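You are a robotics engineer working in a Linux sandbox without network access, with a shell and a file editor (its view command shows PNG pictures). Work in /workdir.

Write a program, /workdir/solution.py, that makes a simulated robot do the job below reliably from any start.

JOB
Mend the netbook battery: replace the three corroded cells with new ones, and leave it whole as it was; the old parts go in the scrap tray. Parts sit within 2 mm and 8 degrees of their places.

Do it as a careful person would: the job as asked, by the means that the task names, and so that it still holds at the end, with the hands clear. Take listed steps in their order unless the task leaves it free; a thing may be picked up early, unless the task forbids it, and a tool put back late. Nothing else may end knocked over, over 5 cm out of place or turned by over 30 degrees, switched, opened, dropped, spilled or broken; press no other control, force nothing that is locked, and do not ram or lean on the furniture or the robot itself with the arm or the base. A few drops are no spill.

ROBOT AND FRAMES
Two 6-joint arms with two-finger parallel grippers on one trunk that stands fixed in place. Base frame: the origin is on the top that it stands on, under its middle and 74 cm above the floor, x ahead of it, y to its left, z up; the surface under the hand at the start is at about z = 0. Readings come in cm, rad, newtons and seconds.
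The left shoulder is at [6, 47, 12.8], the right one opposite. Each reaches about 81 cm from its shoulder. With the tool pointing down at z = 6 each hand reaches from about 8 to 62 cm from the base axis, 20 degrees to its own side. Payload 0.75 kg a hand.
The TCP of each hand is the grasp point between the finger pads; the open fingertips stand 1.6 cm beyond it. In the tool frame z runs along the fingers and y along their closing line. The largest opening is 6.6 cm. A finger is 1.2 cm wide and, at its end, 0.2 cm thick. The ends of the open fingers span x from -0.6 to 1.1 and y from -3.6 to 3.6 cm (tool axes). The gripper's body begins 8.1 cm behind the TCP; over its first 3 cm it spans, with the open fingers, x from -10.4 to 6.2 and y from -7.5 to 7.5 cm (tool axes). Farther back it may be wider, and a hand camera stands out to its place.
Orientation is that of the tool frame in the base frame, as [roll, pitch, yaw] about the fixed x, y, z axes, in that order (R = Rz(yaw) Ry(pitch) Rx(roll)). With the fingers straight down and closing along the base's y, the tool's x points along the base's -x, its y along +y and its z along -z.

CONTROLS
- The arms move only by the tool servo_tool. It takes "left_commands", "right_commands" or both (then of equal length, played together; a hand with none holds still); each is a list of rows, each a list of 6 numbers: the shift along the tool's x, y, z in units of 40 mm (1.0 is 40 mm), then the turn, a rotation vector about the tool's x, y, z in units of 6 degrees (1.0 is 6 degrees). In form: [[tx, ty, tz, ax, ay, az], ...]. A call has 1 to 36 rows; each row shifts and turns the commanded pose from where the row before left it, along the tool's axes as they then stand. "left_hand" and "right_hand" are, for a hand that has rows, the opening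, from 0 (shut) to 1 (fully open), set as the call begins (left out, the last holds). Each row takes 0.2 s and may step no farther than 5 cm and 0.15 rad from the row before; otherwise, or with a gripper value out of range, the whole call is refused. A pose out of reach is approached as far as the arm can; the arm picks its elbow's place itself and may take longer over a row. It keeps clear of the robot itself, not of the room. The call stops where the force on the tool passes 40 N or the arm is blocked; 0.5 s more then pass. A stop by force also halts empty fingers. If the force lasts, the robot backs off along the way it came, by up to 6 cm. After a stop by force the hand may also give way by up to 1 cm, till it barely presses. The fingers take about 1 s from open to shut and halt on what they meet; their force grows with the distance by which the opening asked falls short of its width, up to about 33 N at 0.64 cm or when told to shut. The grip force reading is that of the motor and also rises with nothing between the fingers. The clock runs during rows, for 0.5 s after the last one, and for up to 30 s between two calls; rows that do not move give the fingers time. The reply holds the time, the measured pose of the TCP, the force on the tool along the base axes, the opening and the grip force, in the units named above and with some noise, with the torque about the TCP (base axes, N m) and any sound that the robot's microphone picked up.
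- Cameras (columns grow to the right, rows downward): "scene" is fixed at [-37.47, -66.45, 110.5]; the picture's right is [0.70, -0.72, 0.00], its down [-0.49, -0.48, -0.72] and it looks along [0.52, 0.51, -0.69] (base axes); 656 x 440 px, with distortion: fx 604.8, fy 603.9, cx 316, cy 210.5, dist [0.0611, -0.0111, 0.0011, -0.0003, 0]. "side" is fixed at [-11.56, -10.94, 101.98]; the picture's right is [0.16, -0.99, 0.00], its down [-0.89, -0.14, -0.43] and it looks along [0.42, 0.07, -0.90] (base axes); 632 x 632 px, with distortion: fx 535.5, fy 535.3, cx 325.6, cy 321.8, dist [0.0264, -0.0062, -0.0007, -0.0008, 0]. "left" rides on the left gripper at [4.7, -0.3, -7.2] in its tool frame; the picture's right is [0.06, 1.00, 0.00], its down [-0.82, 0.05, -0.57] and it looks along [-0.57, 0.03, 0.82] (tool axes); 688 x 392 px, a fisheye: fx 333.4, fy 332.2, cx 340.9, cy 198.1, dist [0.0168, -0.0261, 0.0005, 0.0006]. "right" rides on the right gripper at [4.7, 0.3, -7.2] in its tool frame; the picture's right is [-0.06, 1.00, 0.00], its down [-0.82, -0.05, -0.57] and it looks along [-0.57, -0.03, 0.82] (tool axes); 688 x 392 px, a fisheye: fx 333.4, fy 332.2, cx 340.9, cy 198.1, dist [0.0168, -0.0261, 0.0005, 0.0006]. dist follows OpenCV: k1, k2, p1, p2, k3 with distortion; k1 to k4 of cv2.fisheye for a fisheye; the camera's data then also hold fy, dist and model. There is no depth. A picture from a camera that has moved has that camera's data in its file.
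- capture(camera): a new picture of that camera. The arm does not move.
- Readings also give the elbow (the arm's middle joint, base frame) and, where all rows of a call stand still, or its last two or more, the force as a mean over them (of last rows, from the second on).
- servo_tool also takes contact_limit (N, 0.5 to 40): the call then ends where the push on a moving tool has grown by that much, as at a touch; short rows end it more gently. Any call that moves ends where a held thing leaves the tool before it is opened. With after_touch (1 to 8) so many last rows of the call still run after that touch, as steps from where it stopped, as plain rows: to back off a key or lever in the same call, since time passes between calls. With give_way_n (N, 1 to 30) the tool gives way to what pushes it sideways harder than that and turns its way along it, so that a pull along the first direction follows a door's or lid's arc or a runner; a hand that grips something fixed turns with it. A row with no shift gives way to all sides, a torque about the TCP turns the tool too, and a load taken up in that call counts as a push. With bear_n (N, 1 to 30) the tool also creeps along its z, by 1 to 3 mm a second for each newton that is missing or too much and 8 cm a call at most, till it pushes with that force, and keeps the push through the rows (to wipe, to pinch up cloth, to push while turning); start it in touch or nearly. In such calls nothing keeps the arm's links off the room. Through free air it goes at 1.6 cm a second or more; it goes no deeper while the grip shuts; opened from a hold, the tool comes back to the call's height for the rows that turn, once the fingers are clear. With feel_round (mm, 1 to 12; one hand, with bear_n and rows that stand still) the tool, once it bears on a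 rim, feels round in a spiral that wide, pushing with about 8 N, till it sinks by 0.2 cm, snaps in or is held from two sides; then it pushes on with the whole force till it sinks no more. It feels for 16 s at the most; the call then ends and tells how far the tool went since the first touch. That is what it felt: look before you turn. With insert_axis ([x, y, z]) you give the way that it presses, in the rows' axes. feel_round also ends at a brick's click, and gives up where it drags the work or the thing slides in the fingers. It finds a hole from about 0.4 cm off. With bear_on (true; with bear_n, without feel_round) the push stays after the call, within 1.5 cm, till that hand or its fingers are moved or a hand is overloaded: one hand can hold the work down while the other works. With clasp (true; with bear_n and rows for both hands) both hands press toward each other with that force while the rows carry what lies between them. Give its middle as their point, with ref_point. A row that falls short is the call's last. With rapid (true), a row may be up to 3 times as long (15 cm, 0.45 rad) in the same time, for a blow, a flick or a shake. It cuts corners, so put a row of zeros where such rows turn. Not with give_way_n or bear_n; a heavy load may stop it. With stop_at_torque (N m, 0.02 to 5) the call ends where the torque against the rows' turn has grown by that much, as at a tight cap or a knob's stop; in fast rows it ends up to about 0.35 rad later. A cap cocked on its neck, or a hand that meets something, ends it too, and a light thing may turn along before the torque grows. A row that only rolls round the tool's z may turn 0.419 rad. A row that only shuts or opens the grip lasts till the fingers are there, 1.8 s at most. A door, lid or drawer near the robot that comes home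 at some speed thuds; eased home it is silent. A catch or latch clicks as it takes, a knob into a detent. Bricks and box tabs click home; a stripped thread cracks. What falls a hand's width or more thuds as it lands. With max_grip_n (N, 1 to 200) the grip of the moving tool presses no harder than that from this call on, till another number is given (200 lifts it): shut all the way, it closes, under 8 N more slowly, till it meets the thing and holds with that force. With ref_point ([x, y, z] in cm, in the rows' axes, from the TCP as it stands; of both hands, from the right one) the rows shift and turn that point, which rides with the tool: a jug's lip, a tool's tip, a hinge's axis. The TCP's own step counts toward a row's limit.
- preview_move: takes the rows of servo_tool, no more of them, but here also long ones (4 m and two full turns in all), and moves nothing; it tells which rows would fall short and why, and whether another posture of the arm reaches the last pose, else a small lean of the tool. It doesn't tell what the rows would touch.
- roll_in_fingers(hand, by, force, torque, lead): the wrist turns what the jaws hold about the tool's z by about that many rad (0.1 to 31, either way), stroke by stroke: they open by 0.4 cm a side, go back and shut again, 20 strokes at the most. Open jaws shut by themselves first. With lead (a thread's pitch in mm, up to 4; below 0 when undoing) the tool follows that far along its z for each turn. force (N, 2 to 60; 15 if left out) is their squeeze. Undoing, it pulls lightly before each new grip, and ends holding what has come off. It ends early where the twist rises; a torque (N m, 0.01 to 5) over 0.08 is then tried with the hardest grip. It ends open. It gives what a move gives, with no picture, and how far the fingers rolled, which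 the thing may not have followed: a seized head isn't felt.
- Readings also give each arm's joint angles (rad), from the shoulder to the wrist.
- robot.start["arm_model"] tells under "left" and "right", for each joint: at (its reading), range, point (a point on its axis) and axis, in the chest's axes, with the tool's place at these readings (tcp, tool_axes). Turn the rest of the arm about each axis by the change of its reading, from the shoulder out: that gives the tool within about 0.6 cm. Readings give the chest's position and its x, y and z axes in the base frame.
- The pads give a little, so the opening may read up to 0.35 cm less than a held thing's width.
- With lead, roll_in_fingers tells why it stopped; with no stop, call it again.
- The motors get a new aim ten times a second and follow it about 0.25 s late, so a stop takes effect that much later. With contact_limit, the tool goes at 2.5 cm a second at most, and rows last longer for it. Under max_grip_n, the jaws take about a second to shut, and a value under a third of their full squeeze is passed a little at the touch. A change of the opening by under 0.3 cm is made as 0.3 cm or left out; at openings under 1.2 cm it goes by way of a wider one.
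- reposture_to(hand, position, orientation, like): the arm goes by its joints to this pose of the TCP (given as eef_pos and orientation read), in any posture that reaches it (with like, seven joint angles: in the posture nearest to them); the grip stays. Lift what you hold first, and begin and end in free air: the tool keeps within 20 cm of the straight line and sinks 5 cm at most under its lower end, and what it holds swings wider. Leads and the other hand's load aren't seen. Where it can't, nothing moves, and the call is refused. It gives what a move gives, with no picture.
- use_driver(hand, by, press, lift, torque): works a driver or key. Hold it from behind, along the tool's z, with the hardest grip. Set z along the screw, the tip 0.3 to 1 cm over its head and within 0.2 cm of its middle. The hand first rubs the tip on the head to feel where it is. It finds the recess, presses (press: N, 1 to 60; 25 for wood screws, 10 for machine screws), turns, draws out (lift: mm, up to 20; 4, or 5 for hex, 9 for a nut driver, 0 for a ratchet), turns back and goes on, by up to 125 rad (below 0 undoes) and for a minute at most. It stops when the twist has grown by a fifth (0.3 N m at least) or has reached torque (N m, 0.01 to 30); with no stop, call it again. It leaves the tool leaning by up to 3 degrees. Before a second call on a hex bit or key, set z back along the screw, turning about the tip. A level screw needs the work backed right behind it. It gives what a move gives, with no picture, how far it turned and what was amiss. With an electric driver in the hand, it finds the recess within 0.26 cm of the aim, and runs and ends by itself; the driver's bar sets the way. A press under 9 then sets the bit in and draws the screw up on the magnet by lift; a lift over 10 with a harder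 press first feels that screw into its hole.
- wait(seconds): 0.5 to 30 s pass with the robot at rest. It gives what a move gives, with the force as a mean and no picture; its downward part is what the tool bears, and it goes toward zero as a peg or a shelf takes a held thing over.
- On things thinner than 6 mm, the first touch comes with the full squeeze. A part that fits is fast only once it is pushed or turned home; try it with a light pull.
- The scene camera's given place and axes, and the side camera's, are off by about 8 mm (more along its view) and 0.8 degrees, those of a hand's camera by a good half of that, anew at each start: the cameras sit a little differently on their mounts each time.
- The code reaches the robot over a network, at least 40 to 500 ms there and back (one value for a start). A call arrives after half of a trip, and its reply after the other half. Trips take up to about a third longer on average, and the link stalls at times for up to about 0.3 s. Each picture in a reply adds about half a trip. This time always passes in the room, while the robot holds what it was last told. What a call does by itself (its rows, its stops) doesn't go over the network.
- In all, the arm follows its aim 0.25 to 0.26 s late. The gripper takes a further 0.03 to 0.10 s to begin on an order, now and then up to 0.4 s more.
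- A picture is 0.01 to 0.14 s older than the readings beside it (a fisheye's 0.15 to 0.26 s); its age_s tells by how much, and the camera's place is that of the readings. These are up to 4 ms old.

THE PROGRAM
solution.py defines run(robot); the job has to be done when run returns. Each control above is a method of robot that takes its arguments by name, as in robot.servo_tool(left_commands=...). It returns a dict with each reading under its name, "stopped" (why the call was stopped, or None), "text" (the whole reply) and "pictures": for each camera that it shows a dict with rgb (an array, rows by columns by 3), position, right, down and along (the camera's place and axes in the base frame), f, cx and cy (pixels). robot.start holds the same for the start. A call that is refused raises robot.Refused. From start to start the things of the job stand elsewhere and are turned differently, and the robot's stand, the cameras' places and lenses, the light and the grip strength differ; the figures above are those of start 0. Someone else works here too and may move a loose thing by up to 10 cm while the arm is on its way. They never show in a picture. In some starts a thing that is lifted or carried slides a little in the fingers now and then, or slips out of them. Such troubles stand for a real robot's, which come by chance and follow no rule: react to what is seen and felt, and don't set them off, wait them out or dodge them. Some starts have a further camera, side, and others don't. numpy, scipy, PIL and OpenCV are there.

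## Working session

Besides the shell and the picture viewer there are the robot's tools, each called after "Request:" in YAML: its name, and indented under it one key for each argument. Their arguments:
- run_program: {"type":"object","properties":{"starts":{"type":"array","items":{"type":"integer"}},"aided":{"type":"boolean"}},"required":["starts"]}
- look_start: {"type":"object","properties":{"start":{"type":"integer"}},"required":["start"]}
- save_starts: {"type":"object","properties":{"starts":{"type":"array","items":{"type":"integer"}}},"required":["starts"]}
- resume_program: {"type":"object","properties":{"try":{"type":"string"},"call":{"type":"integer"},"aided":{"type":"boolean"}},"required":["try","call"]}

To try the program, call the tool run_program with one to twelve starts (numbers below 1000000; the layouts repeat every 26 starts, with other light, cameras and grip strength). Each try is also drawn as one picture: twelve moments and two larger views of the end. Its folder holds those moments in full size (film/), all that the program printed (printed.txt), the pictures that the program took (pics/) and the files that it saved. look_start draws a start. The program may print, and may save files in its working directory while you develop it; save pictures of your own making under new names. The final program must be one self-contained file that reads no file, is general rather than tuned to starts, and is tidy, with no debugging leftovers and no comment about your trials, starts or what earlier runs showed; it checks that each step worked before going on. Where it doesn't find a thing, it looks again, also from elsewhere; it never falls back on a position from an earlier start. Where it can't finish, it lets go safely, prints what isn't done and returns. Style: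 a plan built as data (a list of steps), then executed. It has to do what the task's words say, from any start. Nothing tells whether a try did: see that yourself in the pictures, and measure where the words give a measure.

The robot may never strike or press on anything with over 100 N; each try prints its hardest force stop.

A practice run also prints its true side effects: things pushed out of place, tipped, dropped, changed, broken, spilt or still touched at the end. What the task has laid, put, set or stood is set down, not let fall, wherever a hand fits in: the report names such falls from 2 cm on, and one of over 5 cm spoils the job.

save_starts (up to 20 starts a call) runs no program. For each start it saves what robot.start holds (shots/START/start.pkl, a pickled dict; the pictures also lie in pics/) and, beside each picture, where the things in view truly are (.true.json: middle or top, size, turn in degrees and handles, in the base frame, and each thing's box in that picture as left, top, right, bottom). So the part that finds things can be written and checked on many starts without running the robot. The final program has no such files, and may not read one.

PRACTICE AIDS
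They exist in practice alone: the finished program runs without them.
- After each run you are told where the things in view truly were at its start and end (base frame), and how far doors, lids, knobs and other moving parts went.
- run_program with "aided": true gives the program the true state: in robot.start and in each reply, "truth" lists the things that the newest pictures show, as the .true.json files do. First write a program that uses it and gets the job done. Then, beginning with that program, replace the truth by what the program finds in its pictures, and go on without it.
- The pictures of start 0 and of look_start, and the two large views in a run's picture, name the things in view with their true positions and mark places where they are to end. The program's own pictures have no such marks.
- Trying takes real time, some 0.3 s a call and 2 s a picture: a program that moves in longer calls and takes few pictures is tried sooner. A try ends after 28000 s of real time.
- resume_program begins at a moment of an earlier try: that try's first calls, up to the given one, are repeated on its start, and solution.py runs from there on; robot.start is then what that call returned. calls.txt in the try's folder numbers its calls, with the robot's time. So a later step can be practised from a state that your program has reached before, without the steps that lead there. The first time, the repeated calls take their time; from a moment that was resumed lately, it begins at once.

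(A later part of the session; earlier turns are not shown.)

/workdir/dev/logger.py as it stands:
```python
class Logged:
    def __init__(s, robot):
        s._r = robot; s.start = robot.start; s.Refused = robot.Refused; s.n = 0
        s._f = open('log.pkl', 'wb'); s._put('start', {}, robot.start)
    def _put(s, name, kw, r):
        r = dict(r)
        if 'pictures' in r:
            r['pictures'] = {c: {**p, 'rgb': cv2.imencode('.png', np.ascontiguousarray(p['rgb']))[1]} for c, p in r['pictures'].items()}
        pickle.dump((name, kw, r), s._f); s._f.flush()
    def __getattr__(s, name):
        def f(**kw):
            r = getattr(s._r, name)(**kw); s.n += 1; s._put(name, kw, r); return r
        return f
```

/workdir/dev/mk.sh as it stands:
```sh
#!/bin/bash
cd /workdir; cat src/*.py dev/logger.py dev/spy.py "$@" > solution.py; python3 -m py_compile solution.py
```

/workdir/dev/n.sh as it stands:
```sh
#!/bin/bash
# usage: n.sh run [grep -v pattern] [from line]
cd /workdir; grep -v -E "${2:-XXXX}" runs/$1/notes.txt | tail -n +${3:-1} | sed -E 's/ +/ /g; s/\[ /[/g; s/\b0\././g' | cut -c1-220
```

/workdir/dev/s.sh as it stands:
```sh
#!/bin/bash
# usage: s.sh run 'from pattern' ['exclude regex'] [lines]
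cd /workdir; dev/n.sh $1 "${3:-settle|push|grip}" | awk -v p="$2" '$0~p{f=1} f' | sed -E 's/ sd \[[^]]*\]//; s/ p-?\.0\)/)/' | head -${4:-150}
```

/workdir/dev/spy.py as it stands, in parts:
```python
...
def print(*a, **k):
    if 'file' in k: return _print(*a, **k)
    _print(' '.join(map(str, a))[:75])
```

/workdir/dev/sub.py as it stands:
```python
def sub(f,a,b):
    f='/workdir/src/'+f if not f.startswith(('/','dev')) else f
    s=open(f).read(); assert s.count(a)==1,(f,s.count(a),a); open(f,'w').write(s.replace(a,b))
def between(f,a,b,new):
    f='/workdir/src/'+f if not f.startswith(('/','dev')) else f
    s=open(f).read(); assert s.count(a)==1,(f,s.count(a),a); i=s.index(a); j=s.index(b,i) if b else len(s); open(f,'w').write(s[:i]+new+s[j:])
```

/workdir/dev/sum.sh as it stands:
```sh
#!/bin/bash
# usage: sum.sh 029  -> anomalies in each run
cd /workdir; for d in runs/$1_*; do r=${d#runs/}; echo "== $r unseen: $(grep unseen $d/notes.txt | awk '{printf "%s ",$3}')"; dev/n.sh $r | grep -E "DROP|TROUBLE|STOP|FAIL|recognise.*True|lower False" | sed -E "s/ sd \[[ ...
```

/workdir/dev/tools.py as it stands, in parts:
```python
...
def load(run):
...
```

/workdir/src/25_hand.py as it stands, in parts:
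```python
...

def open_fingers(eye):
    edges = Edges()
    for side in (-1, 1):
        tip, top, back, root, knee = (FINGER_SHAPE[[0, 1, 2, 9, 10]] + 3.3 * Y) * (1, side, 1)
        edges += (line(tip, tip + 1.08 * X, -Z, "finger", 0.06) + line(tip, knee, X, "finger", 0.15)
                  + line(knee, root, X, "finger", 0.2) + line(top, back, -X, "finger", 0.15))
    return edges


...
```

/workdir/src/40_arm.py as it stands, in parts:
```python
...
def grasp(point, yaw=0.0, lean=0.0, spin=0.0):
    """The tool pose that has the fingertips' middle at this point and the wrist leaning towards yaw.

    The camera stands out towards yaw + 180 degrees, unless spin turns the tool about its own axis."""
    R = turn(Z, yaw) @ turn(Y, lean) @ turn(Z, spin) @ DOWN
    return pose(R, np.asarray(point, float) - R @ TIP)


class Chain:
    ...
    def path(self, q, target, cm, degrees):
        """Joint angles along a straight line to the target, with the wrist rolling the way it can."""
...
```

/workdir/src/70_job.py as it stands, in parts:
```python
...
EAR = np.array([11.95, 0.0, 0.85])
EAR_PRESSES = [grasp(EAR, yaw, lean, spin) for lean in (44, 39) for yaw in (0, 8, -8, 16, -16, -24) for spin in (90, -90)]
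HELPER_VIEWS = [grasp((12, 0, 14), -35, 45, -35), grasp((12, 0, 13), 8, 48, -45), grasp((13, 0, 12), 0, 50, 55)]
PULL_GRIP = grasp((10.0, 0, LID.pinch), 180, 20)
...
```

Request:
run_program:
  starts: [130,131,132,134,135,136,137,138]

```text
start 130: the program ran to its end; ended at 564 s after 345 calls; force stops 0; side effects: none; picture: runs/032_start130/film.png
truly, at the start (base frame, cm): green cell middle [36.2, 26.8, 0.9], turned 53.0 degrees; green cell middle [17.1, 20.0, 0.9], turned -59.0 degrees; green cell middle [17.7, 31.1, 0.9], turned -153.0 degrees; battery lid middle [25.6, 18.0, 2.2], turned -90.0 degrees; scrap tray top [25.5, -5.8, 0.4], turned -118.0 degrees; cell rest middle [27.6, 41.5, 0.7], turned -90.0 degrees; battery case middle [25.6, 18.0, 1.4], turned -90.0 degrees; battery leaflet middle [56.0, 8.8, 13.3], turned -94.0 degrees
truly, at the end (base frame, cm): green cell middle [25.7, 17.9, 1.2], turned -90.0 degrees; green cell middle [25.8, 11.0, 1.2], turned -90.0 degrees; green cell middle [25.8, 24.8, 1.2], turned -90.0 degrees; battery lid middle [25.7, 17.9, 2.2], turned -90.0 degrees; corroded cell middle [26.0, -6.1, 1.3], turned -119.0 degrees; corroded cell middle [28.6, -7.5, 1.3], turned -118.0 degrees; corroded cell middle [23.4, -4.7, 1.3], turned -119.0 degrees; scrap tray top [25.5, -5.8, 0.4], turned -118.0 degrees; battery case middle [25.7, 17.9, 1.4], turned -90.0 degrees; cell rest middle [27.6, 41.5, 0.7], turned -90.0 degrees; scrap tray middle [25.5, -5.8, 1.2], turned -118.0 degrees; battery leaflet middle [56.0, 8.8, 13.3], turned -94.0 degrees
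The battery is mended.

start 131: the program ran to its end; ended at 668 s after 369 calls; force stops 0; side effects: none; picture: runs/032_start131/film.png
truly, at the start (base frame, cm): green cell middle [25.7, 35.4, 0.9], turned -139.0 degrees; green cell middle [27.4, 20.0, 0.9], turned 59.0 degrees; green cell middle [11.5, 28.5, 0.9], turned 61.0 degrees; battery lid middle [20.6, 18.0, 2.2], turned -90.0 degrees; scrap tray top [23.5, -10.0, 0.4], turned -59.0 degrees; cell rest middle [25.4, 43.0, 0.7], turned -82.0 degrees; battery leaflet middle [49.1, 15.0, 13.3], turned -95.0 degrees; battery case middle [20.6, 18.0, 1.4], turned -90.0 degrees; scrap tray middle [23.5, -10.0, 1.2], turned -59.0 degrees
truly, at the end (base frame, cm): green cell middle [20.8, 24.1, 1.2], turned -90.0 degrees; green cell middle [20.7, 10.4, 1.1], turned -90.0 degrees; green cell middle [20.7, 17.2, 1.1], turned -91.0 degrees; battery lid middle [20.7, 17.2, 2.2], turned -90.0 degrees; corroded cell middle [23.3, -10.0, 1.3], turned 122.0 degrees; corroded cell middle [26.5, -8.3, 1.3], turned -59.0 degrees; corroded cell middle [20.8, -11.6, 1.3], turned -59.0 degrees; scrap tray top [23.5, -10.0, 0.4], turned -59.0 degrees; cell rest middle [25.4, 43.0, 0.7], turned -82.0 degrees; battery case middle [20.7, 17.2, 1.4], turned -90.0 degrees; battery leaflet middle [49.1, 15.0, 13.3], turned -95.0 degrees; scrap tray middle [23.5, -10.0, 1.2], turned -59.0 degrees
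The battery is mended.

start 132: the program ran to its end; ended at 759 s after 348 calls; force stops 0; side effects: none; picture: runs/032_start132/film.png
truly, at the start (base frame, cm): green cell middle [37.5, 20.9, 0.9], turned -126.0 degrees; green cell middle [18.3, 18.5, 0.9], turned -30.0 degrees; green cell middle [22.1, 26.7, 0.9], turned 52.0 degrees; battery lid middle [30.6, 18.0, 2.2], turned -90.0 degrees; scrap tray top [21.7, -6.1, 0.4], turned -67.0 degrees; cell rest middle [32.6, 41.5, 0.7], turned -90.0 degrees; battery case middle [30.6, 18.0, 1.4], turned -90.0 degrees; battery leaflet middle [53.7, 9.4, 13.3], turned -95.0 degrees
truly, at the end (base frame, cm): green cell middle [30.7, 10.9, 1.2], turned -89.0 degrees; green cell middle [30.7, 24.7, 1.2], turned -89.0 degrees; green cell middle [30.7, 17.8, 1.2], turned -89.0 degrees; battery lid middle [30.7, 17.8, 2.2], turned -89.0 degrees; corroded cell middle [22.0, -6.2, 1.3], turned -66.0 degrees; corroded cell middle [25.1, -4.8, 1.3], turned -66.0 degrees; corroded cell middle [18.4, -7.8, 1.3], turned -67.0 degrees; scrap tray top [21.8, -6.2, 0.4], turned -67.0 degrees; cell rest middle [32.6, 41.5, 0.7], turned -90.0 degrees; battery case middle [30.7, 17.8, 1.4], turned -89.0 degrees; scrap tray middle [21.8, -6.2, 1.2], turned -67.0 degrees; battery leaflet middle [53.7, 9.4, 13.3], turned -95.0 degrees
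The battery is mended.

start 134: the program ran to its end; ended at 519 s after 350 calls; force stops 0; side effects: none; picture: runs/032_start134/film.png
truly, at the start (base frame, cm): green cell middle [45.8, 49.3, 0.9], turned -174.0 degrees; green cell middle [40.0, 17.9, 0.9], turned -104.0 degrees; green cell middle [23.1, 29.2, 0.9], turned -69.0 degrees; battery lid middle [30.6, 18.0, 2.2], turned -90.0 degrees; scrap tray top [29.9, -6.2, 0.4], turned -67.0 degrees; cell rest middle [32.6, 41.5, 0.7], turned -90.0 degrees; battery case middle [30.6, 18.0, 1.4], turned -90.0 degrees; battery leaflet middle [57.9, 13.1, 13.3], turned -94.0 degrees
truly, at the end (base frame, cm): green cell middle [30.6, 24.8, 1.1], turned -90.0 degrees; green cell middle [30.6, 11.0, 1.1], turned -90.0 degrees; green cell middle [30.5, 17.9, 1.2], turned -90.0 degrees; battery lid middle [30.6, 17.9, 2.2], turned -90.0 degrees; corroded cell middle [30.4, -6.0, 1.3], turned -56.0 degrees; corroded cell middle [26.6, -7.2, 1.3], turned -76.0 degrees; corroded cell middle [32.8, -4.5, 1.3], turned -58.0 degrees; scrap tray top [29.8, -6.2, 0.4], turned -67.0 degrees; battery case middle [30.6, 17.9, 1.4], turned -90.0 degrees; cell rest middle [32.6, 41.5, 0.7], turned -90.0 degrees; scrap tray middle [29.8, -6.2, 1.2], turned -67.0 degrees; battery leaflet middle [57.9, 13.1, 13.3], turned -94.0 degrees
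The battery is mended.

start 135: the program ran to its end; ended at 758 s after 383 calls; force stops 0; side effects: none; picture: runs/032_start135/film.png
truly, at the start (base frame, cm): green cell middle [37.9, 22.6, 0.9], turned -83.0 degrees; green cell middle [24.4, 5.8, 0.9], turned 118.0 degrees; green cell middle [10.1, 23.6, 0.9], turned 30.0 degrees; battery lid middle [30.6, 18.0, 2.2], turned -90.0 degrees; scrap tray top [29.7, -7.5, 0.4], turned -59.0 degrees; cell rest middle [32.6, 41.5, 0.7], turned -90.0 degrees; battery case middle [30.6, 18.0, 1.4], turned -90.0 degrees; battery leaflet middle [59.8, 8.8, 13.3], turned -89.0 degrees
truly, at the end (base frame, cm): green cell middle [30.1, 18.0, 1.2], turned -89.0 degrees; green cell middle [30.2, 11.0, 1.2], turned -89.0 degrees; green cell middle [30.1, 24.8, 1.2], turned -89.0 degrees; battery lid middle [30.2, 17.9, 2.2], turned -89.0 degrees; corroded cell middle [28.2, -8.6, 1.3], turned -61.0 degrees; corroded cell middle [31.8, -6.6, 1.3], turned -61.0 degrees; corroded cell middle [26.6, -9.7, 1.3], turned -59.0 degrees; scrap tray top [29.8, -7.5, 0.4], turned -59.0 degrees; battery case middle [30.2, 17.9, 1.4], turned -89.0 degrees; cell rest middle [32.6, 41.5, 0.7], turned -90.0 degrees; scrap tray middle [29.8, -7.5, 1.2], turned -59.0 degrees; battery leaflet middle [59.8, 8.8, 13.3], turned -89.0 degrees
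put the board back: the board is not where it was
The battery is mended.

start 136: the program ran to its end; ended at 566 s after 379 calls; force stops 0; side effects: none; picture: runs/032_start136/film.png
truly, at the start (base frame, cm): green cell middle [38.3, 28.7, 0.9], turned 94.0 degrees; green cell middle [19.1, 25.5, 0.9], turned -96.0 degrees; green cell middle [9.6, 32.4, 0.9], turned -112.0 degrees; battery lid middle [30.6, 18.0, 2.2], turned -90.0 degrees; scrap tray top [19.0, 3.5, 0.4], turned -96.0 degrees; cell rest middle [32.6, 41.5, 0.7], turned -90.0 degrees; battery case middle [30.6, 18.0, 1.4], turned -90.0 degrees; battery leaflet middle [53.1, 6.0, 13.3], turned -85.0 degrees; scrap tray middle [19.0, 3.5, 1.2], turned -96.0 degrees
truly, at the end (base frame, cm): green cell middle [30.4, 17.1, 1.2], turned -90.0 degrees; green cell middle [30.5, 10.2, 1.2], turned -90.0 degrees; green cell middle [30.5, 24.0, 1.2], turned -90.0 degrees; battery lid middle [30.5, 17.1, 2.2], turned -90.0 degrees; corroded cell middle [19.1, 3.6, 1.3], turned -95.0 degrees; corroded cell middle [22.1, 3.2, 1.3], turned 85.0 degrees; corroded cell middle [16.1, 3.7, 1.3], turned 84.0 degrees; scrap tray top [19.0, 3.5, 0.4], turned -96.0 degrees; battery case middle [30.5, 17.1, 1.4], turned -90.0 degrees; cell rest middle [32.6, 41.5, 0.7], turned -90.0 degrees; scrap tray middle [19.0, 3.5, 1.2], turned -96.0 degrees; battery leaflet middle [53.1, 6.0, 13.3], turned -85.0 degrees
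lay new cell 3 in, red end to plus: the new cell has swung round in the fin
The battery is mended.

start 137: the program ran to its end; ended at 510 s after 338 calls; force stops 0; side effects: none; picture: runs/032_start137/film.png
truly, at the start (base frame, cm): green cell middle [12.5, 25.7, 0.9], turned 161.0 degrees; green cell middle [20.4, 14.0, 0.9], turned -10.0 degrees; green cell middle [38.7, 4.5, 0.9], turned -95.0 degrees; battery lid middle [30.6, 18.0, 2.2], turned -90.0 degrees; scrap tray top [24.7, -6.5, 0.4], turned -108.0 degrees; scrap tray middle [24.7, -6.5, 1.2], turned -108.0 degrees; cell rest middle [32.6, 41.5, 0.7], turned -90.0 degrees; battery case middle [30.6, 18.0, 1.4], turned -90.0 degrees; battery leaflet middle [56.2, 24.0, 13.3], turned -91.0 degrees
truly, at the end (base frame, cm): green cell middle [30.5, 24.2, 1.2], turned -90.0 degrees; green cell middle [30.6, 17.3, 1.2], turned -90.0 degrees; green cell middle [30.6, 10.4, 1.2], turned -90.0 degrees; battery lid middle [30.6, 17.3, 2.2], turned -90.0 degrees; corroded cell middle [24.6, -6.7, 1.3], turned -108.0 degrees; corroded cell middle [27.8, -7.7, 1.3], turned -108.0 degrees; corroded cell middle [21.6, -5.8, 1.3], turned -108.0 degrees; scrap tray top [24.7, -6.5, 0.4], turned -108.0 degrees; cell rest middle [32.6, 41.5, 0.7], turned -90.0 degrees; battery case middle [30.6, 17.3, 1.4], turned -90.0 degrees; battery leaflet middle [56.2, 24.0, 13.3], turned -91.0 degrees; scrap tray middle [24.7, -6.5, 1.2], turned -108.0 degrees
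The battery is mended.

start 138: the program ran to its end; ended at 596 s after 348 calls; force stops 0; side effects: none; picture: runs/032_start138/film.png
truly, at the start (base frame, cm): green cell middle [40.1, 11.7, 0.9], turned -14.0 degrees; green cell middle [41.1, 49.7, 0.9], turned -47.0 degrees; green cell middle [38.5, 35.3, 0.9], turned -62.0 degrees; battery lid middle [30.6, 23.0, 2.2], turned -90.0 degrees; scrap tray top [38.8, -5.0, 0.4], turned -74.0 degrees; cell rest middle [30.2, 49.3, 0.7], turned -87.0 degrees; battery case middle [30.6, 23.0, 1.4], turned -90.0 degrees; battery leaflet middle [61.2, 26.7, 13.3], turned -92.0 degrees
truly, at the end (base frame, cm): green cell middle [30.6, 15.8, 1.2], turned -89.0 degrees; green cell middle [30.4, 29.5, 1.2], turned -89.0 degrees; green cell middle [30.4, 22.6, 1.2], turned -89.0 degrees; battery lid middle [30.4, 22.6, 2.2], turned -89.0 degrees; corroded cell middle [38.9, -5.1, 1.3], turned -74.0 degrees; corroded cell middle [41.8, -4.2, 1.3], turned -74.0 degrees; corroded cell middle [36.1, -6.0, 1.3], turned -74.0 degrees; scrap tray top [38.8, -5.0, 0.4], turned -74.0 degrees; battery case middle [30.4, 22.6, 1.4], turned -89.0 degrees; cell rest middle [30.2, 49.3, 0.7], turned -87.0 degrees; battery leaflet middle [61.2, 26.7, 13.3], turned -92.0 degrees; scrap tray middle [38.8, -5.0, 1.2], turned -74.0 degrees
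The battery is mended.
```

```bash
cd /workdir; sed -i 's/| cut -c1-\${2:-150}/| grep -v "scrap tray FAIL.*sh \\(1\\|.9\\)" | cut -c1-${2:-150}/' dev/sum.sh; dev/sum.sh 032 110
```

```text
== 032_start130 unseen: -0.05 0.02 0.12 0.16 
== 032_start131 unseen: 0.02 -0.04 -0.10 -0.12 
[305] lower False (20.60 16.77 2.15 y-91.2) [.26 .11 .67 .51]
== 032_start132 unseen: -0.08 -0.07 -0.15 -0.14 
== 032_start134 unseen: -0.02 -0.04 -0.10 -0.11 
== 032_start135 unseen: -0.04 -0.05 -0.07 -0.12 
[292] refit board FAIL (39.09 8.12 -.02 y-89.3) sh .00 iv .67 n 5
[292] TROUBLE the board is not where it was ['put_board_back:1634', 'take:1266', 'close_on:1233']
[297] refit board FAIL (39.09 8.12 -.02 y-89.3) sh .11 iv .77 n 30
[299] recognise board True (36.50 14.27 .01 y-89.0)
== 032_start136 unseen: -0.03 0.01 -0.09 -0.07 
[258] lower False (31.75 25.52 1.25 y-87.7) [.29 .19 1.15 25.47]
[258] TROUBLE the new cell has swung round in the fingers ['fit_cell:1613', 'seat:1322']
[265] lower False (23.00 37.00 .90 y-87.6) [.21 .08 .23 5.4 ]
== 032_start137 unseen: 0.02 0.05 0.01 -0.02 
== 032_start138 unseen: -0.05 -0.08 -0.11 -0.19 
```

```bash
cd /workdir; cat src/*.py > /tmp/final.py; awk 'length>120{print FILENAME": "FNR": "length}' src/*.py; python3 -m pyflakes /tmp/final.py 2>&1 | head; python3 - <<'E'
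import re,ast,collections
s=open('/tmp/final.py').read()
t=ast.parse(s)
names=set()
for n in ast.walk(t):
    if isinstance(n,(ast.FunctionDef,ast.ClassDef)): names.add(n.name)
    if isinstance(n,ast.Name) and isinstance(n.ctx,ast.Store): names.add(n.id)
    if isinstance(n,ast.Attribute) and isinstance(n.ctx,ast.Store): names.add(n.attr)
    if isinstance(n,ast.arg): names.add(n.arg)
print([n for n in names if len(re.findall(r'\b'+n+r'\b',s))<2])
# unused locals / args per function
for f in ast.walk(t):
    if isinstance(f,ast.FunctionDef):
        st={n.id for n in ast.walk(f) if isinstance(n,ast.Name) and isinstance(n.ctx,ast.Store)}|{a.arg for a in f.args.args}
        ld={n.id for n in ast.walk(f) if isinstance(n,ast.Name) and isinstance(n.ctx,ast.Load)}
        u=st-ld-{'_','self'}
        if u: print(f.name,u)
E
cat > dev/t28.py <<'E'
import sys,glob; sys.path.insert(0,'/workdir/dev')
import pickle
for run in sorted(glob.glob('/workdir/runs/028_*')+glob.glob('/workdir/runs/027_*')):
    last=None; board=None
    with open(run+'/log.pkl','rb') as f:
        while True:
            try: n,k,r=pickle.load(f)
            except EOFError: break
            T=r.get('truth') or []
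            g=[t['tilt'] for t in T if t['name']=='green cell' and 1.05<t['centre'][2]<1.3]
            if len(g)==3: last=g
    print(run[-3:],last,end='; ')
E
python3 dev/t28.py
```

```text
src/70_job.py: 8: 122
python3.13: No module named pyflakes
['__len__', '__getitem__', 'run', '__add__']
open_fingers {'eye'}
pattern_matches {'row'}
106 [11, 11, 11]; 113 [11, 11, 11]; 114 None; 115 [11, 11, 11]; 116 [11, 11, 11]; 117 [11, 56, 11]; 114 [11, 11, 3]; 118 [11, 11, 11]; 119 [3, 56, 4]; 120 [11, 11, 11]; 121 [146, 11, 10]; 122 [11, 34, 11]; 123 None; 
```

```bash
cd /workdir; cat > dev/t29.py <<'E'
import re,glob,numpy as np
np.set_printoptions(precision=2,suppress=True,linewidth=150)
C=[];B=[];chi={'left':[],'right':[]};cam=[]
for f in sorted(glob.glob('/workdir/runs/02[7-9]*/notes.txt')+glob.glob('/workdir/runs/03[2-9]*/notes.txt')+glob.glob('/workdir/runs/0[4-9]*/notes.txt')):
    step=''
    for l in open(f):
        if 'STEP' in l: step=l
        m=re.search(r'seated \[(.*?)\] sh ([\d.]+)',l)
        if m: (B if 'board' in step else C).append([float(x) for x in m[1].split()]+[float(m[2])])
        m=re.search(r'calibrate (\w+) (\d+) .* chi ([\d.]+)',l)
        if m: chi[m[1]].append((int(m[2]),float(m[3])))
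        m=re.search(r'camera (\w+) \[(.*?)\]',l)
        if m: cam.append(max(float(x) for x in m[2].split()))
for n,A in (('cells',C),('board',B),('l',chi['left']),('r',chi['right']),('cam',cam)): print(n,len(A)); print(np.percentile(A,[0,10,50,90,100],axis=0).T)
E
python3 dev/t29.py
```

```text
cells 78
[[ 0.02  0.03  0.07  0.11  0.17]
 [ 0.    0.01  0.04  0.06  0.07]
 [-0.25 -0.23 -0.16 -0.11 -0.04]
 [ 0.45  1.26  2.29  3.3   4.2 ]
 [ 1.    1.    1.    1.    1.  ]]
board 26
[[0.   0.01 0.02 0.07 0.09]
 [0.01 0.01 0.04 0.04 0.05]
 [0.01 0.03 0.05 0.1  0.15]
 [0.05 0.09 0.17 0.29 0.32]
 [0.77 0.77 0.77 0.79 0.79]]
l 28
[[7.   8.   9.   9.   9.  ]
 [0.37 0.46 0.59 0.9  1.09]]
r 28
[[3.   3.   4.   4.   4.  ]
 [0.24 0.42 0.65 0.99 1.73]]
cam 58
[0.83 0.94 0.98 0.98 0.98]
```

```bash
cd /workdir; cat > dev/t30.py <<'E'
import sys,glob,pickle,numpy as np
np.set_printoptions(precision=2,suppress=True,linewidth=150)
A=[];O=[]
for run in sorted(glob.glob('/workdir/runs/02[678]_*')+glob.glob('/workdir/runs/03[01]_*')):
    acc={'green cell':[],'corroded cell':[]}
    with open(run+'/log.pkl','rb') as f:
        while True:
            try: n,k,r=pickle.load(f)
            except EOFError: break
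            T=r.get('truth') or []
            c=[t for t in T if t['name']=='battery case']
            if not c: continue
            a=np.radians(c[0]['yaw']); e=np.array([np.cos(a),np.sin(a)])
            for name in acc:
                g=[(np.array(t['centre'][:2])-c[0]['centre'][:2])@e for t in T if t['name']==name and 1.05<t['centre'][2]<1.25]
                if len(g)==3: acc[name].append(np.sort(g)-[-6.9,0,6.9])
    if acc['green cell']: A.append(np.mean(acc['green cell'][-25:],0))
    if acc['corroded cell']: O.append(np.mean(acc['corroded cell'][:10],0))
print(np.array(A).T); print(np.array(O).T)
E
python3 dev/t30.py
```

```text
[[-0.   -0.   -0.01 -0.    0.06  0.04 -0.07  0.07  0.   -0.    0.    0.   -0.03 -0.1   0.    0.04  0.08 -0.   -0.   -0.1  -0.   -0.   -0.    0.1 ]
 [-0.   -0.    0.   -0.04 -0.    0.1   0.02 -0.02 -0.    0.05  0.    0.   -0.03 -0.   -0.   -0.05  0.07  0.   -0.   -0.    0.01  0.    0.1  -0.  ]
 [-0.08 -0.   -0.02 -0.04 -0.04  0.   -0.06  0.    0.   -0.04 -0.07  0.   -0.02 -0.1   0.02 -0.06  0.    0.05 -0.04 -0.    0.    0.    0.1  -0.  ]]
[[-0. -0. -0.  0. -0. -0. -0.  0.  0. -0. -0.  0.  0. -0.  0.  0. -0. -0. -0.  0.  0. -0. -0.  0. -0.  0. -0. -0.]
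 [ 0.  0. -0. -0.  0.  0.  0.  0.  0. -0.  0. -0.  0.  0. -0. -0.  0.  0.  0. -0.  0. -0.  0. -0.  0. -0. -0.  0.]
 [ 0.  0. -0.  0. -0. -0. -0.  0.  0. -0. -0. -0.  0. -0.  0. -0. -0. -0.  0. -0.  0.  0.  0.  0. -0. -0. -0. -0.]]
```

```bash
cd /workdir; cat > dev/e20.py <<'E'
import sys; sys.path.insert(0,'/workdir/dev')
from sub import *
sub('70_job.py','''EAR_PRESSES = [grasp(EAR, yaw, lean, spin) for lean in (44, 39) for yaw in (0, 8, -8, 16, -16, -24) for spin in (90, -90)]''','''EAR_PRESSES = [grasp(EAR, yaw, lean, spin)
               for lean in (44, 39) for yaw in (0, 8, -8, 16, -16, -24) for spin in (90, -90)]''')
sub('25_hand.py','def open_fingers(eye):','def open_fingers(_eye):')
E
python3 dev/e20.py; dev/mk.sh; df -h /workdir | tail -1; du -sh runs
```

```text
/dev/vda        252G  6.3G   75G   8% /
4.6G	runs
```

Request:
run_program:
  starts: [139,140,141,142,143,144,145,146,147,148,149,150]

```text
start 139: the program ran to its end; ended at 384 s after 255 calls; force stops 4, the hardest at 40 N; side effects: none; picture: runs/033_start139/film.png
truly, at the start (base frame, cm): green cell middle [37.9, 21.8, 0.9], turned 91.0 degrees; green cell middle [34.0, 53.6, 0.9], turned -45.0 degrees; green cell middle [21.2, 45.8, 0.9], turned -92.0 degrees; battery lid middle [30.6, 18.0, 2.2], turned -90.0 degrees; scrap tray top [31.3, -7.5, 0.4], turned -73.0 degrees; cell rest middle [32.6, 41.5, 0.7], turned -90.0 degrees; battery case middle [30.6, 18.0, 1.4], turned -90.0 degrees
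truly, at the end (base frame, cm): protection board middle [17.4, 18.6, 0.5], turned -90.0 degrees; green cell middle [30.4, 10.8, 1.2], turned -90.0 degrees; green cell middle [34.0, 53.6, 0.9], turned -45.0 degrees; green cell middle [30.4, 17.7, 1.2], turned -90.0 degrees; battery lid middle [23.4, 17.6, 1.3], turned -90.0 degrees; corroded cell middle [31.8, -7.5, 1.3], turned -73.0 degrees; corroded cell middle [27.7, -8.8, 1.3], turned -74.0 degrees; corroded cell middle [34.8, -6.9, 1.3], turned -73.0 degrees; scrap tray top [31.3, -7.6, 0.4], turned -73.0 degrees; cell rest middle [32.6, 41.5, 0.7], turned -90.0 degrees; battery case middle [30.4, 17.7, 1.4], turned -90.0 degrees; scrap tray middle [31.3, -7.6, 1.2], turned -73.0 degrees; battery leaflet middle [58.2, 9.2, 13.3], turned -95.0 degrees
lay new cell 3 in, red end to plus: the arm was stopped on its way
lay new cell 3 in, red end to plus: the arm was stopped on its way
lay new cell 3 in, red end to plus: the arm was stopped
lay new cell 3 in, red end to plus: the arm was stopped
Not done: lay new cell 3 in, red end to plus; put the board back; put the l

start 140: the program ran to its end; ended at 475 s after 354 calls; force stops 0; side effects: none; picture: runs/033_start140/film.png
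truly, at the start (base frame, cm): green cell middle [49.5, 22.7, 0.9], turned -99.0 degrees; green cell middle [46.9, 33.1, 0.9], turned 164.0 degrees; green cell middle [42.6, 49.9, 0.9], turned -22.0 degrees; battery lid middle [35.6, 18.0, 2.2], turned -90.0 degrees; scrap tray top [41.3, -8.9, 0.4], turned -96.0 degrees; cell rest middle [37.6, 41.5, 0.7], turned -90.0 degrees; battery case middle [35.6, 18.0, 1.4], turned -90.0 degrees; scrap tray middle [41.3, -8.9, 1.2], turned -96.0 degrees; battery leaflet middle [65.0, 15.8, 13.3], turned -96.0 degrees
truly, at the end (base frame, cm): green cell middle [35.5, 10.7, 1.2], turned -90.0 degrees; green cell middle [35.6, 17.6, 1.2], turned -90.0 degrees; green cell middle [35.5, 24.5, 1.2], turned -90.0 degrees; battery lid middle [35.6, 17.6, 2.2], turned -90.0 degrees; corroded cell middle [45.1, -10.7, 1.3], turned -108.0 degrees; corroded cell middle [41.9, -8.3, 1.3], turned -96.0 degrees; corroded cell middle [38.2, -7.8, 1.3], turned -86.0 degrees; scrap tray top [41.1, -9.0, 0.4], turned -96.0 degrees; cell rest middle [37.6, 41.5, 0.7], turned -90.0 degrees; battery case middle [35.6, 17.6, 1.4], turned -90.0 degrees; scrap tray middle [41.1, -9.0, 1.2], turned -96.0 degrees
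lay new cell 1 in, red end to plus: the new cell slipped out of the fingers
The battery is mended.

start 141: the program ran to its end; ended at 547 s after 372 calls; force stops 0; side effects: none; picture: runs/033_start141/film.png
truly, at the start (base frame, cm): green cell middle [46.9, 15.6, 0.9], turned -61.0 degrees; green cell middle [22.9, 22.3, 0.9], turned 57.0 degrees; green cell middle [58.6, 43.3, 0.9], turned -10.0 degrees; battery lid middle [35.6, 18.0, 2.2], turned -90.0 degrees; scrap tray top [31.8, -7.3, 0.4], turned -114.0 degrees; cell rest middle [37.6, 41.5, 0.7], turned -90.0 degrees; battery case middle [35.6, 18.0, 1.4], turned -90.0 degrees; scrap tray middle [31.8, -7.3, 1.2], turned -114.0 degrees
truly, at the end (base frame, cm): green cell middle [36.5, 10.7, 1.2], turned -89.0 degrees; green cell middle [36.3, 17.7, 1.2], turned -89.0 degrees; green cell middle [36.3, 24.5, 1.1], turned -89.0 degrees; battery lid middle [36.4, 17.7, 2.2], turned -89.0 degrees; corroded cell middle [31.4, -7.4, 1.3], turned -113.0 degrees; corroded cell middle [34.1, -8.4, 1.3], turned -114.0 degrees; corroded cell middle [28.6, -6.0, 1.3], turned -114.0 degrees; scrap tray top [31.8, -7.3, 0.4], turned -113.0 degrees; cell rest middle [37.6, 41.5, 0.7], turned -90.0 degrees; battery case middle [36.4, 17.7, 1.4], turned -89.0 degrees; scrap tray middle [31.8, -7.3, 1.2], turned -113.0 degrees; battery leaflet middle [64.3, 12.0, 13.3], turned -98.0 degrees
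The battery is mended.

start 142: the program ran to its end; ended at 272 s after 146 calls; force stops 1, the hardest at 40 N; side effects: none; picture: runs/033_start142/film.png
truly, at the start (base frame, cm): green cell middle [44.4, 34.6, 0.9], turned -117.0 degrees; green cell middle [43.5, 15.3, 0.9], turned 133.0 degrees; green cell middle [39.5, 49.8, 0.9], turned -175.0 degrees; battery lid middle [30.6, 18.0, 2.2], turned -90.0 degrees; scrap tray top [32.2, -8.3, 0.4], turned -115.0 degrees; scrap tray middle [32.2, -8.3, 1.2], turned -115.0 degrees; battery case middle [30.6, 18.0, 1.4], turned -90.0 degrees; cell rest middle [32.6, 41.5, 0.7], turned -90.0 degrees; battery leaflet middle [60.0, 11.1, 13.3], turned -95.0 degrees
truly, at the end (base frame, cm): green cell middle [44.4, 34.6, 0.9], turned -117.0 degrees; green cell middle [43.5, 15.3, 0.9], turned 133.0 degrees; green cell middle [39.5, 49.8, 0.9], turned -175.0 degrees; battery lid middle [31.0, 18.2, 2.5], turned -93.0 degrees; scrap tray top [32.2, -8.3, 0.4], turned -115.0 degrees; cell rest middle [32.6, 41.5, 0.7], turned -90.0 degrees; battery case middle [31.4, 17.3, 1.4], turned -91.0 degrees; scrap tray middle [32.2, -8.3, 1.2], turned -115.0 degrees; battery leaflet middle [60.0, 11.1, 13.3], turned -95.0 degrees
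take the lid off: the lid does not come off
take the lid off: the lid does not come off
take the lid off: the pictures of the battery do not agree
take the lid off: the pictures of the battery do not agree
Not done: take the lid off; lift the board out; put corroded cell 1 in the

start 143: the program ran to its end; ended at 642 s after 333 calls; force stops 0; side effects: none; picture: runs/033_start143/film.png
truly, at the start (base frame, cm): green cell middle [22.1, 45.5, 0.9], turned 42.0 degrees; green cell middle [21.8, 29.6, 0.9], turned -31.0 degrees; green cell middle [50.0, 34.1, 0.9], turned -162.0 degrees; battery lid middle [30.6, 18.0, 2.2], turned -90.0 degrees; scrap tray top [21.9, -6.6, 0.4], turned -101.0 degrees; cell rest middle [32.6, 41.5, 0.7], turned -90.0 degrees; battery case middle [30.6, 18.0, 1.4], turned -90.0 degrees; battery leaflet middle [56.0, 6.8, 13.3], turned -104.0 degrees
truly, at the end (base frame, cm): green cell middle [30.3, 24.6, 1.2], turned -88.0 degrees; green cell middle [30.8, 10.7, 1.2], turned -88.0 degrees; green cell middle [30.7, 17.7, 1.2], turned -88.0 degrees; battery lid middle [30.6, 17.6, 2.2], turned -88.0 degrees; corroded cell middle [22.5, -6.8, 1.3], turned -100.0 degrees; corroded cell middle [24.9, -7.4, 1.3], turned -102.0 degrees; corroded cell middle [19.2, -6.4, 1.3], turned -100.0 degrees; scrap tray top [21.9, -6.6, 0.4], turned -101.0 degrees; battery case middle [30.6, 17.6, 1.4], turned -88.0 degrees; cell rest middle [32.6, 41.5, 0.7], turned -90.0 degrees; scrap tray middle [21.9, -6.6, 1.2], turned -101.0 degrees; battery leaflet middle [56.0, 6.8, 13.3], turned -104.0 degrees
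The battery is mended.

start 144: the program ran to its end; ended at 439 s after 324 calls; force stops 0; side effects: none; picture: runs/033_start144/film.png
truly, at the start (base frame, cm): green cell middle [23.7, 37.1, 0.9], turned -159.0 degrees; green cell middle [46.3, 10.9, 0.9], turned 86.0 degrees; green cell middle [42.6, 24.9, 0.9], turned 42.0 degrees; battery lid middle [35.6, 18.0, 2.2], turned -90.0 degrees; scrap tray top [42.4, -9.4, 0.4], turned -76.0 degrees; scrap tray middle [42.4, -9.4, 1.2], turned -76.0 degrees; battery case middle [35.6, 18.0, 1.4], turned -90.0 degrees; cell rest middle [37.6, 41.5, 0.7], turned -90.0 degrees; battery leaflet middle [66.3, 20.8, 13.3], turned -90.0 degrees
truly, at the end (base frame, cm): green cell middle [35.7, 24.7, 1.2], turned -89.0 degrees; green cell middle [35.9, 10.9, 1.2], turned -89.0 degrees; green cell middle [35.8, 17.9, 1.2], turned -89.0 degrees; battery lid middle [35.8, 17.8, 2.2], turned -89.0 degrees; corroded cell middle [47.2, -7.7, 1.3], turned -76.0 degrees; corroded cell middle [43.5, -8.2, 1.3], turned -75.0 degrees; corroded cell middle [40.4, -10.1, 1.3], turned -73.0 degrees; scrap tray top [42.6, -9.3, 0.4], turned -76.0 degrees; cell rest middle [37.6, 41.5, 0.7], turned -90.0 degrees; battery case middle [35.8, 17.8, 1.4], turned -89.0 degrees; scrap tray middle [42.6, -9.3, 1.2], turned -76.0 degrees; battery leaflet middle [66.3, 20.8, 13.3], turned -90.0 degrees
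The battery is mended.

start 145: the program ran to its end; ended at 503 s after 355 calls; force stops 0; side effects: none; picture: runs/033_start145/film.png
truly, at the start (base frame, cm): green cell middle [18.5, 8.5, 0.9], turned -12.0 degrees; green cell middle [26.7, 33.0, 0.9], turned -10.0 degrees; green cell middle [18.5, 32.3, 0.9], turned -161.0 degrees; battery lid middle [30.6, 18.0, 2.2], turned -90.0 degrees; scrap tray top [19.2, -1.9, 0.4], turned -84.0 degrees; cell rest middle [31.6, 41.3, 0.7], turned -112.0 degrees; battery case middle [30.6, 18.0, 1.4], turned -90.0 degrees; battery leaflet middle [56.2, 27.8, 13.3], turned -95.0 degrees
truly, at the end (base frame, cm): green cell middle [30.7, 10.4, 1.2], turned -90.0 degrees; green cell middle [30.8, 17.2, 1.2], turned -90.0 degrees; green cell middle [30.6, 24.1, 1.2], turned -90.0 degrees; battery lid middle [30.7, 17.3, 2.2], turned -90.0 degrees; corroded cell middle [19.3, -1.7, 1.3], turned 95.0 degrees; corroded cell middle [22.3, -1.5, 1.3], turned -84.0 degrees; corroded cell middle [16.3, -2.1, 1.3], turned 95.0 degrees; scrap tray top [19.2, -1.9, 0.4], turned -84.0 degrees; cell rest middle [31.6, 41.3, 0.7], turned -112.0 degrees; battery case middle [30.7, 17.3, 1.4], turned -90.0 degrees; battery leaflet middle [56.2, 27.8, 13.3], turned -95.0 degrees; scrap tray middle [19.2, -1.9, 1.2], turned -84.0 degrees
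lay new cell 3 in, red end to plus: the new cell is not where it was
The battery is mended.

start 146: the program ran to its end; ended at 560 s after 360 calls; force stops 0; side effects: none; picture: runs/033_start146/film.png
truly, at the start (base frame, cm): green cell middle [33.4, 24.2, 0.9], turned 54.0 degrees; green cell middle [4.5, 27.1, 0.9], turned -2.0 degrees; green cell middle [40.5, 44.1, 0.9], turned -45.0 degrees; battery lid middle [25.6, 18.0, 2.2], turned -90.0 degrees; scrap tray top [28.0, -10.9, 0.4], turned -116.0 degrees; cell rest middle [27.6, 41.5, 0.7], turned -90.0 degrees; battery leaflet middle [56.5, 18.0, 13.3], turned -90.0 degrees; battery case middle [25.6, 18.0, 1.4], turned -90.0 degrees; scrap tray middle [28.0, -10.9, 1.2], turned -116.0 degrees
truly, at the end (base frame, cm): green cell middle [25.5, 11.2, 1.2], turned -90.0 degrees; green cell middle [25.5, 18.1, 1.2], turned -90.0 degrees; green cell middle [25.5, 25.0, 1.2], turned -90.0 degrees; battery lid middle [25.5, 18.1, 2.2], turned -90.0 degrees; corroded cell middle [31.6, -12.5, 1.3], turned -114.0 degrees; corroded cell middle [28.8, -11.5, 1.3], turned -115.0 degrees; corroded cell middle [25.4, -9.6, 1.3], turned -116.0 degrees; scrap tray top [28.1, -10.8, 0.4], turned -116.0 degrees; cell rest middle [27.6, 41.5, 0.7], turned -90.0 degrees; battery case middle [25.5, 18.1, 1.4], turned -90.0 degrees; scrap tray middle [28.1, -10.8, 1.2], turned -116.0 degrees; battery leaflet middle [56.5, 18.0, 13.3], turned -90.0 degrees
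The battery is mended.

start 147: the program ran to its end; ended at 612 s after 409 calls; force stops 0; side effects: none; picture: runs/033_start147/film.png
truly, at the start (base frame, cm): green cell middle [46.4, 22.9, 0.9], turned -168.0 degrees; green cell middle [19.9, 31.9, 0.9], turned 137.0 degrees; green cell middle [44.7, 35.2, 0.9], turned -39.0 degrees; battery lid middle [35.6, 28.0, 2.2], turned -90.0 degrees; scrap tray top [34.7, 0.5, 0.4], turned -76.0 degrees; cell rest middle [37.6, 51.5, 0.7], turned -90.0 degrees; battery case middle [35.6, 28.0, 1.4], turned -90.0 degrees
truly, at the end (base frame, cm): green cell middle [35.1, 20.4, 1.2], turned -91.0 degrees; green cell middle [35.3, 34.2, 1.2], turned -91.0 degrees; green cell middle [35.2, 27.3, 1.2], turned -91.0 degrees; battery lid middle [35.2, 27.3, 2.2], turned -91.0 degrees; corroded cell middle [34.9, 0.2, 1.3], turned -76.0 degrees; corroded cell middle [38.1, 1.3, 1.3], turned -77.0 degrees; corroded cell middle [31.8, -0.4, 1.3], turned -77.0 degrees; scrap tray top [34.7, 0.4, 0.4], turned -76.0 degrees; battery case middle [35.2, 27.3, 1.4], turned -91.0 degrees; cell rest middle [37.6, 51.5, 0.7], turned -90.0 degrees; scrap tray middle [34.7, 0.4, 1.2], turned -76.0 degrees; battery leaflet middle [63.9, 15.2, 13.3], turned -88.0 degrees
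put corroded cell 2 in the scrap tray: the corroded cell slipped out of the
lay new cell 1 in, red end to plus: the new cell slipped out of the fingers
lay new cell 2 in, red end to plus: the new cell slipped out of the fingers
The battery is mended.

start 148: the program ran to its end; ended at 589 s after 376 calls; force stops 0; side effects: none; picture: runs/033_start148/film.png
truly, at the start (base frame, cm): green cell middle [6.7, 31.2, 0.9], turned 105.0 degrees; green cell middle [38.4, 44.6, 0.9], turned -111.0 degrees; green cell middle [13.0, 22.8, 0.9], turned 131.0 degrees; battery lid middle [25.6, 23.0, 2.2], turned -90.0 degrees; scrap tray top [29.6, -0.5, 0.4], turned -106.0 degrees; scrap tray middle [29.6, -0.5, 1.2], turned -106.0 degrees; cell rest middle [27.6, 46.5, 0.7], turned -90.0 degrees; battery leaflet middle [55.4, 30.6, 13.3], turned -95.0 degrees; battery case middle [25.6, 23.0, 1.4], turned -90.0 degrees
truly, at the end (base frame, cm): green cell middle [25.1, 22.3, 1.2], turned -90.0 degrees; green cell middle [25.1, 29.2, 1.1], turned -89.0 degrees; green cell middle [25.2, 15.4, 1.2], turned -90.0 degrees; battery lid middle [25.2, 22.3, 2.2], turned -90.0 degrees; corroded cell middle [29.1, -0.4, 1.3], turned -106.0 degrees; corroded cell middle [32.7, -1.4, 1.3], turned -107.0 degrees; corroded cell middle [24.7, 1.0, 1.3], turned 74.0 degrees; scrap tray top [29.6, -0.5, 0.4], turned -106.0 degrees; battery case middle [25.2, 22.3, 1.4], turned -90.0 degrees; cell rest middle [27.6, 46.5, 0.7], turned -90.0 degrees; battery leaflet middle [55.4, 30.6, 13.3], turned -95.0 degrees; scrap tray middle [29.6, -0.5, 1.2], turned -106.0 degrees
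take the lid off: the right fingers missed the case's ear
The battery is mended.

start 149: the program ran to its end; ended at 517 s after 356 calls; force stops 0; side effects: none; picture: runs/033_start149/film.png
truly, at the start (base frame, cm): green cell middle [37.3, 42.1, 0.9], turned -106.0 degrees; green cell middle [11.5, 34.3, 0.9], turned -135.0 degrees; green cell middle [34.9, 22.1, 0.9], turned 14.0 degrees; battery lid middle [25.6, 28.0, 2.2], turned -90.0 degrees; scrap tray top [21.4, 2.7, 0.4], turned -59.0 degrees; battery case middle [25.6, 28.0, 1.4], turned -90.0 degrees; cell rest middle [27.6, 51.5, 0.7], turned -90.0 degrees; battery leaflet middle [52.9, 38.2, 13.3], turned -94.0 degrees
truly, at the end (base frame, cm): green cell middle [25.5, 35.5, 1.2], turned -90.0 degrees; green cell middle [25.5, 28.5, 1.2], turned -90.0 degrees; green cell middle [25.5, 21.6, 1.2], turned -90.0 degrees; battery lid middle [25.5, 28.5, 2.2], turned -90.0 degrees; corroded cell middle [21.8, 3.2, 1.3], turned 121.0 degrees; corroded cell middle [24.9, 5.1, 1.3], turned 121.0 degrees; corroded cell middle [18.6, 1.3, 1.3], turned 121.0 degrees; scrap tray top [21.4, 2.7, 0.4], turned -59.0 degrees; battery case middle [25.5, 28.5, 1.4], turned -90.0 degrees; battery leaflet middle [52.9, 38.2, 13.3], turned -94.0 degrees; cell rest middle [27.6, 51.5, 0.7], turned -90.0 degrees; scrap tray middle [21.4, 2.7, 1.2], turned -59.0 degrees
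The battery is mended.

start 150: the program ran to its end; ended at 476 s after 331 calls; force stops 0; side effects: none; picture: runs/033_start150/film.png
truly, at the start (base frame, cm): green cell middle [43.4, 28.4, 0.9], turned 112.0 degrees; green cell middle [23.8, 32.4, 0.9], turned 176.0 degrees; green cell middle [22.6, 17.0, 0.9], turned 109.0 degrees; battery lid middle [35.6, 18.0, 2.2], turned -90.0 degrees; scrap tray top [40.3, -10.3, 0.4], turned -129.0 degrees; scrap tray middle [40.3, -10.3, 1.2], turned -129.0 degrees; battery case middle [35.6, 18.0, 1.4], turned -90.0 degrees; cell rest middle [37.6, 41.5, 0.7], turned -90.0 degrees; battery leaflet middle [65.7, 20.6, 13.3], turned -90.0 degrees
truly, at the end (base frame, cm): green cell middle [35.5, 17.6, 1.2], turned -90.0 degrees; green cell middle [35.4, 24.5, 1.1], turned -90.0 degrees; green cell middle [35.5, 10.6, 1.2], turned -90.0 degrees; battery lid middle [35.4, 17.5, 2.2], turned -90.0 degrees; corroded cell middle [41.6, -11.6, 1.3], turned -128.0 degrees; corroded cell middle [44.1, -13.1, 1.3], turned -127.0 degrees; corroded cell middle [38.9, -9.1, 1.3], turned -128.0 degrees; scrap tray top [40.3, -10.3, 0.4], turned -129.0 degrees; battery case middle [35.4, 17.5, 1.4], turned -90.0 degrees; cell rest middle [37.6, 41.5, 0.7], turned -90.0 degrees; scrap tray middle [40.3, -10.3, 1.2], turned -129.0 degrees; battery leaflet middle [65.7, 20.6, 13.3], turned -90.0 degrees
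The battery is mended.
```

```bash
cd /workdir; dev/s.sh 033_start142 'STEP take the lid' 'settle|camera' 62 | sed -E 's/ d \[.*//; s/ True$//' | cut -c1-120
```

```text
[23] STEP take the lid off t 37
[25] refit battery OK (30.92 18.12 .00 y-89.7 p0.0) sh .94 iv .99 n 327
[35] calibrate right 4 (30.95 18.20 .00 y-89.7 p0.0) chi .38
[39] push r -14.0 tip [31.04 6.31 1.1 ] [1. 3.4 18.8]
[41] refit battery OK (30.89 18.05 .01 y-89.7 p0.0) sh 1.00 iv .60 n 195
[43] refit battery OK (30.90 18.06 -.00 y-89.8 p0.0) sh .95 iv .50 n 157
[46] grip (0,) 3.5
[47] push l 3.5 tip [30.95 8.05 1.55] [-4.6 4.4 -2.1]
[48] push r -3.0 tip [31.04 6.28 1.11] [.3 2.9 22.8]
[49] push l 3.5 tip [30.96 8.04 1.55] [.5 1.4 -3.5]
[50] push r -3.0 tip [31.04 6.27 1.11] [.8 2.1 26.4]
[51] push l 3.5 tip [30.95 8.03 1.56] [-5.4 6. -7.2]
[52] push r -3.0 tip [31.04 6.25 1.12] [-3.2 -2.8 28.6]
[53] push l 3.5 tip [30.95 8.01 1.57] [-2.8 4.9 -7.1]
[54] push l 3.5 tip [30.95 8. 1.57] [-4.7 8.1 -14.1]
[55] STOP left stopped in row 2 (right hand): the force on the tool passed its limit at 40 N (the readings are from afte
[55] push l 3.5 tip [31.06 7.9 1.75] [-2.1 1.6 .7] heard: pop False
[56] TROUBLE the lid does not come off ['take_lid_off:1490', 'pull_lid:1479']
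[56] RECOVER
[57] grip (3.87,) 3.89
[61] STEP take the lid off t 107
[63] refit battery OK (30.87 18.07 .09 y-89.4 p0.0) sh .88 iv 1.00 n 323
[73] calibrate right 4 (30.88 18.17 .09 y-89.5 p0.0) chi .64
[79] push r -14.0 tip [30.84 6.28 1.05] [-2.2 -1.8 18.7]
[81] refit battery OK (30.83 17.99 .10 y-89.5 p0.0) sh 1.00 iv .60 n 195
[83] refit battery OK (30.82 17.99 .10 y-89.5 p0.0) sh 1.00 iv .50 n 162
[86] grip (0,) 3.5
[87] push l 3.5 tip [30.93 8.02 1.7 ] [-.7 1.9 -.5]
[88] push r -3.0 tip [30.83 6.27 1.05] [3.8 6. 23.8]
[89] push l 3.5 tip [31. 7.97 1.76] [2.7 -1. .5]
[90] push r -3.0 tip [30.83 6.26 1.06] [3.2 6. 26.7]
[91] push l 3.5 tip [31.01 7.96 1.79] [-.2 .7 -2.7]
[92] push r -3.0 tip [30.82 6.23 1.06] [1. 2.1 28.8]
[93] push l 3.5 tip [31.01 7.94 1.9 ] [-4.5 5.2 -6.3]
[94] push l 3.5 tip [31. 7.93 1.92] [-2.3 4. -8.3]
[95] push l 3.5 tip [31.02 7.93 1.96] [-2.3 6.6 -7.9]
[96] push l 3.5 tip [31.1 7.82 2.11] [-1.1 5.9 -10.9]
[97] push l 3.5 tip [31.98 7.93 2.84] [-1.9 12.1 -10.4]
[98] push l 3.5 tip [32.03 7.88 2.95] [-2.3 12.7 -12.7]
[99] push l 3.5 tip [32.13 7.84 3.13] [-5.2 14.7 -13.2]
[100] push l 3.5 tip [32.78 7.78 3.83] [-.5 12.3 -12.2]
[101] push l 3.5 tip [32.85 7.72 3.93] [-1.4 15.4 -12.1]
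[102] TROUBLE the lid does not come off ['take_lid_off:1490', 'pull_lid:1479']
[102] RECOVER
[103] grip (3.87,) 3.89
[107] STEP take the lid off t 185
[109] refit battery FAIL (30.82 17.99 .10 y-89.5 p0.0) sh .56 iv 1.00 n 233
[111] recognise battery True (31.24 18.44 .00 y-93.1 p0.0)
[113] refit battery FAIL (31.24 18.44 .00 y-93.1 p0.0) sh .51 iv 1.00 n 234
[115] recognise battery True (31.25 18.42 .01 y-93.1 p0.0)
[117] refit battery OK (31.24 18.52 .11 y-93.2 p0.0) sh .63 iv .95 n 236
[127] calibrate right 4 (31.00 18.94 .11 y-95.0 p0.0) chi 3.11
[127] calibrate right 3 (31.06 18.54 .11 y-93.9 p0.0) chi 2.26
[127] TROUBLE the pictures of the battery do not agree ['take_lid_off:1486', 'hold_case_down:1460', 'calibrate:1394']
[127] RECOVER
[130] STEP take the lid off t 231
[132] refit battery OK (31.26 18.50 .13 y-93.2 p0.0) sh .69 iv .91 n 236
[142] calibrate right 4 (31.04 18.98 .13 y-95.0 p0.0) chi 3.17
[142] calibrate right 3 (31.10 18.51 .13 y-93.9 p0.0) chi 2.01
[142] TROUBLE the pictures of the battery do not agree ['take_lid_off:1486', 'hold_case_down:1460', 'calibrate:1394']
[142] STEP let go t 262
```

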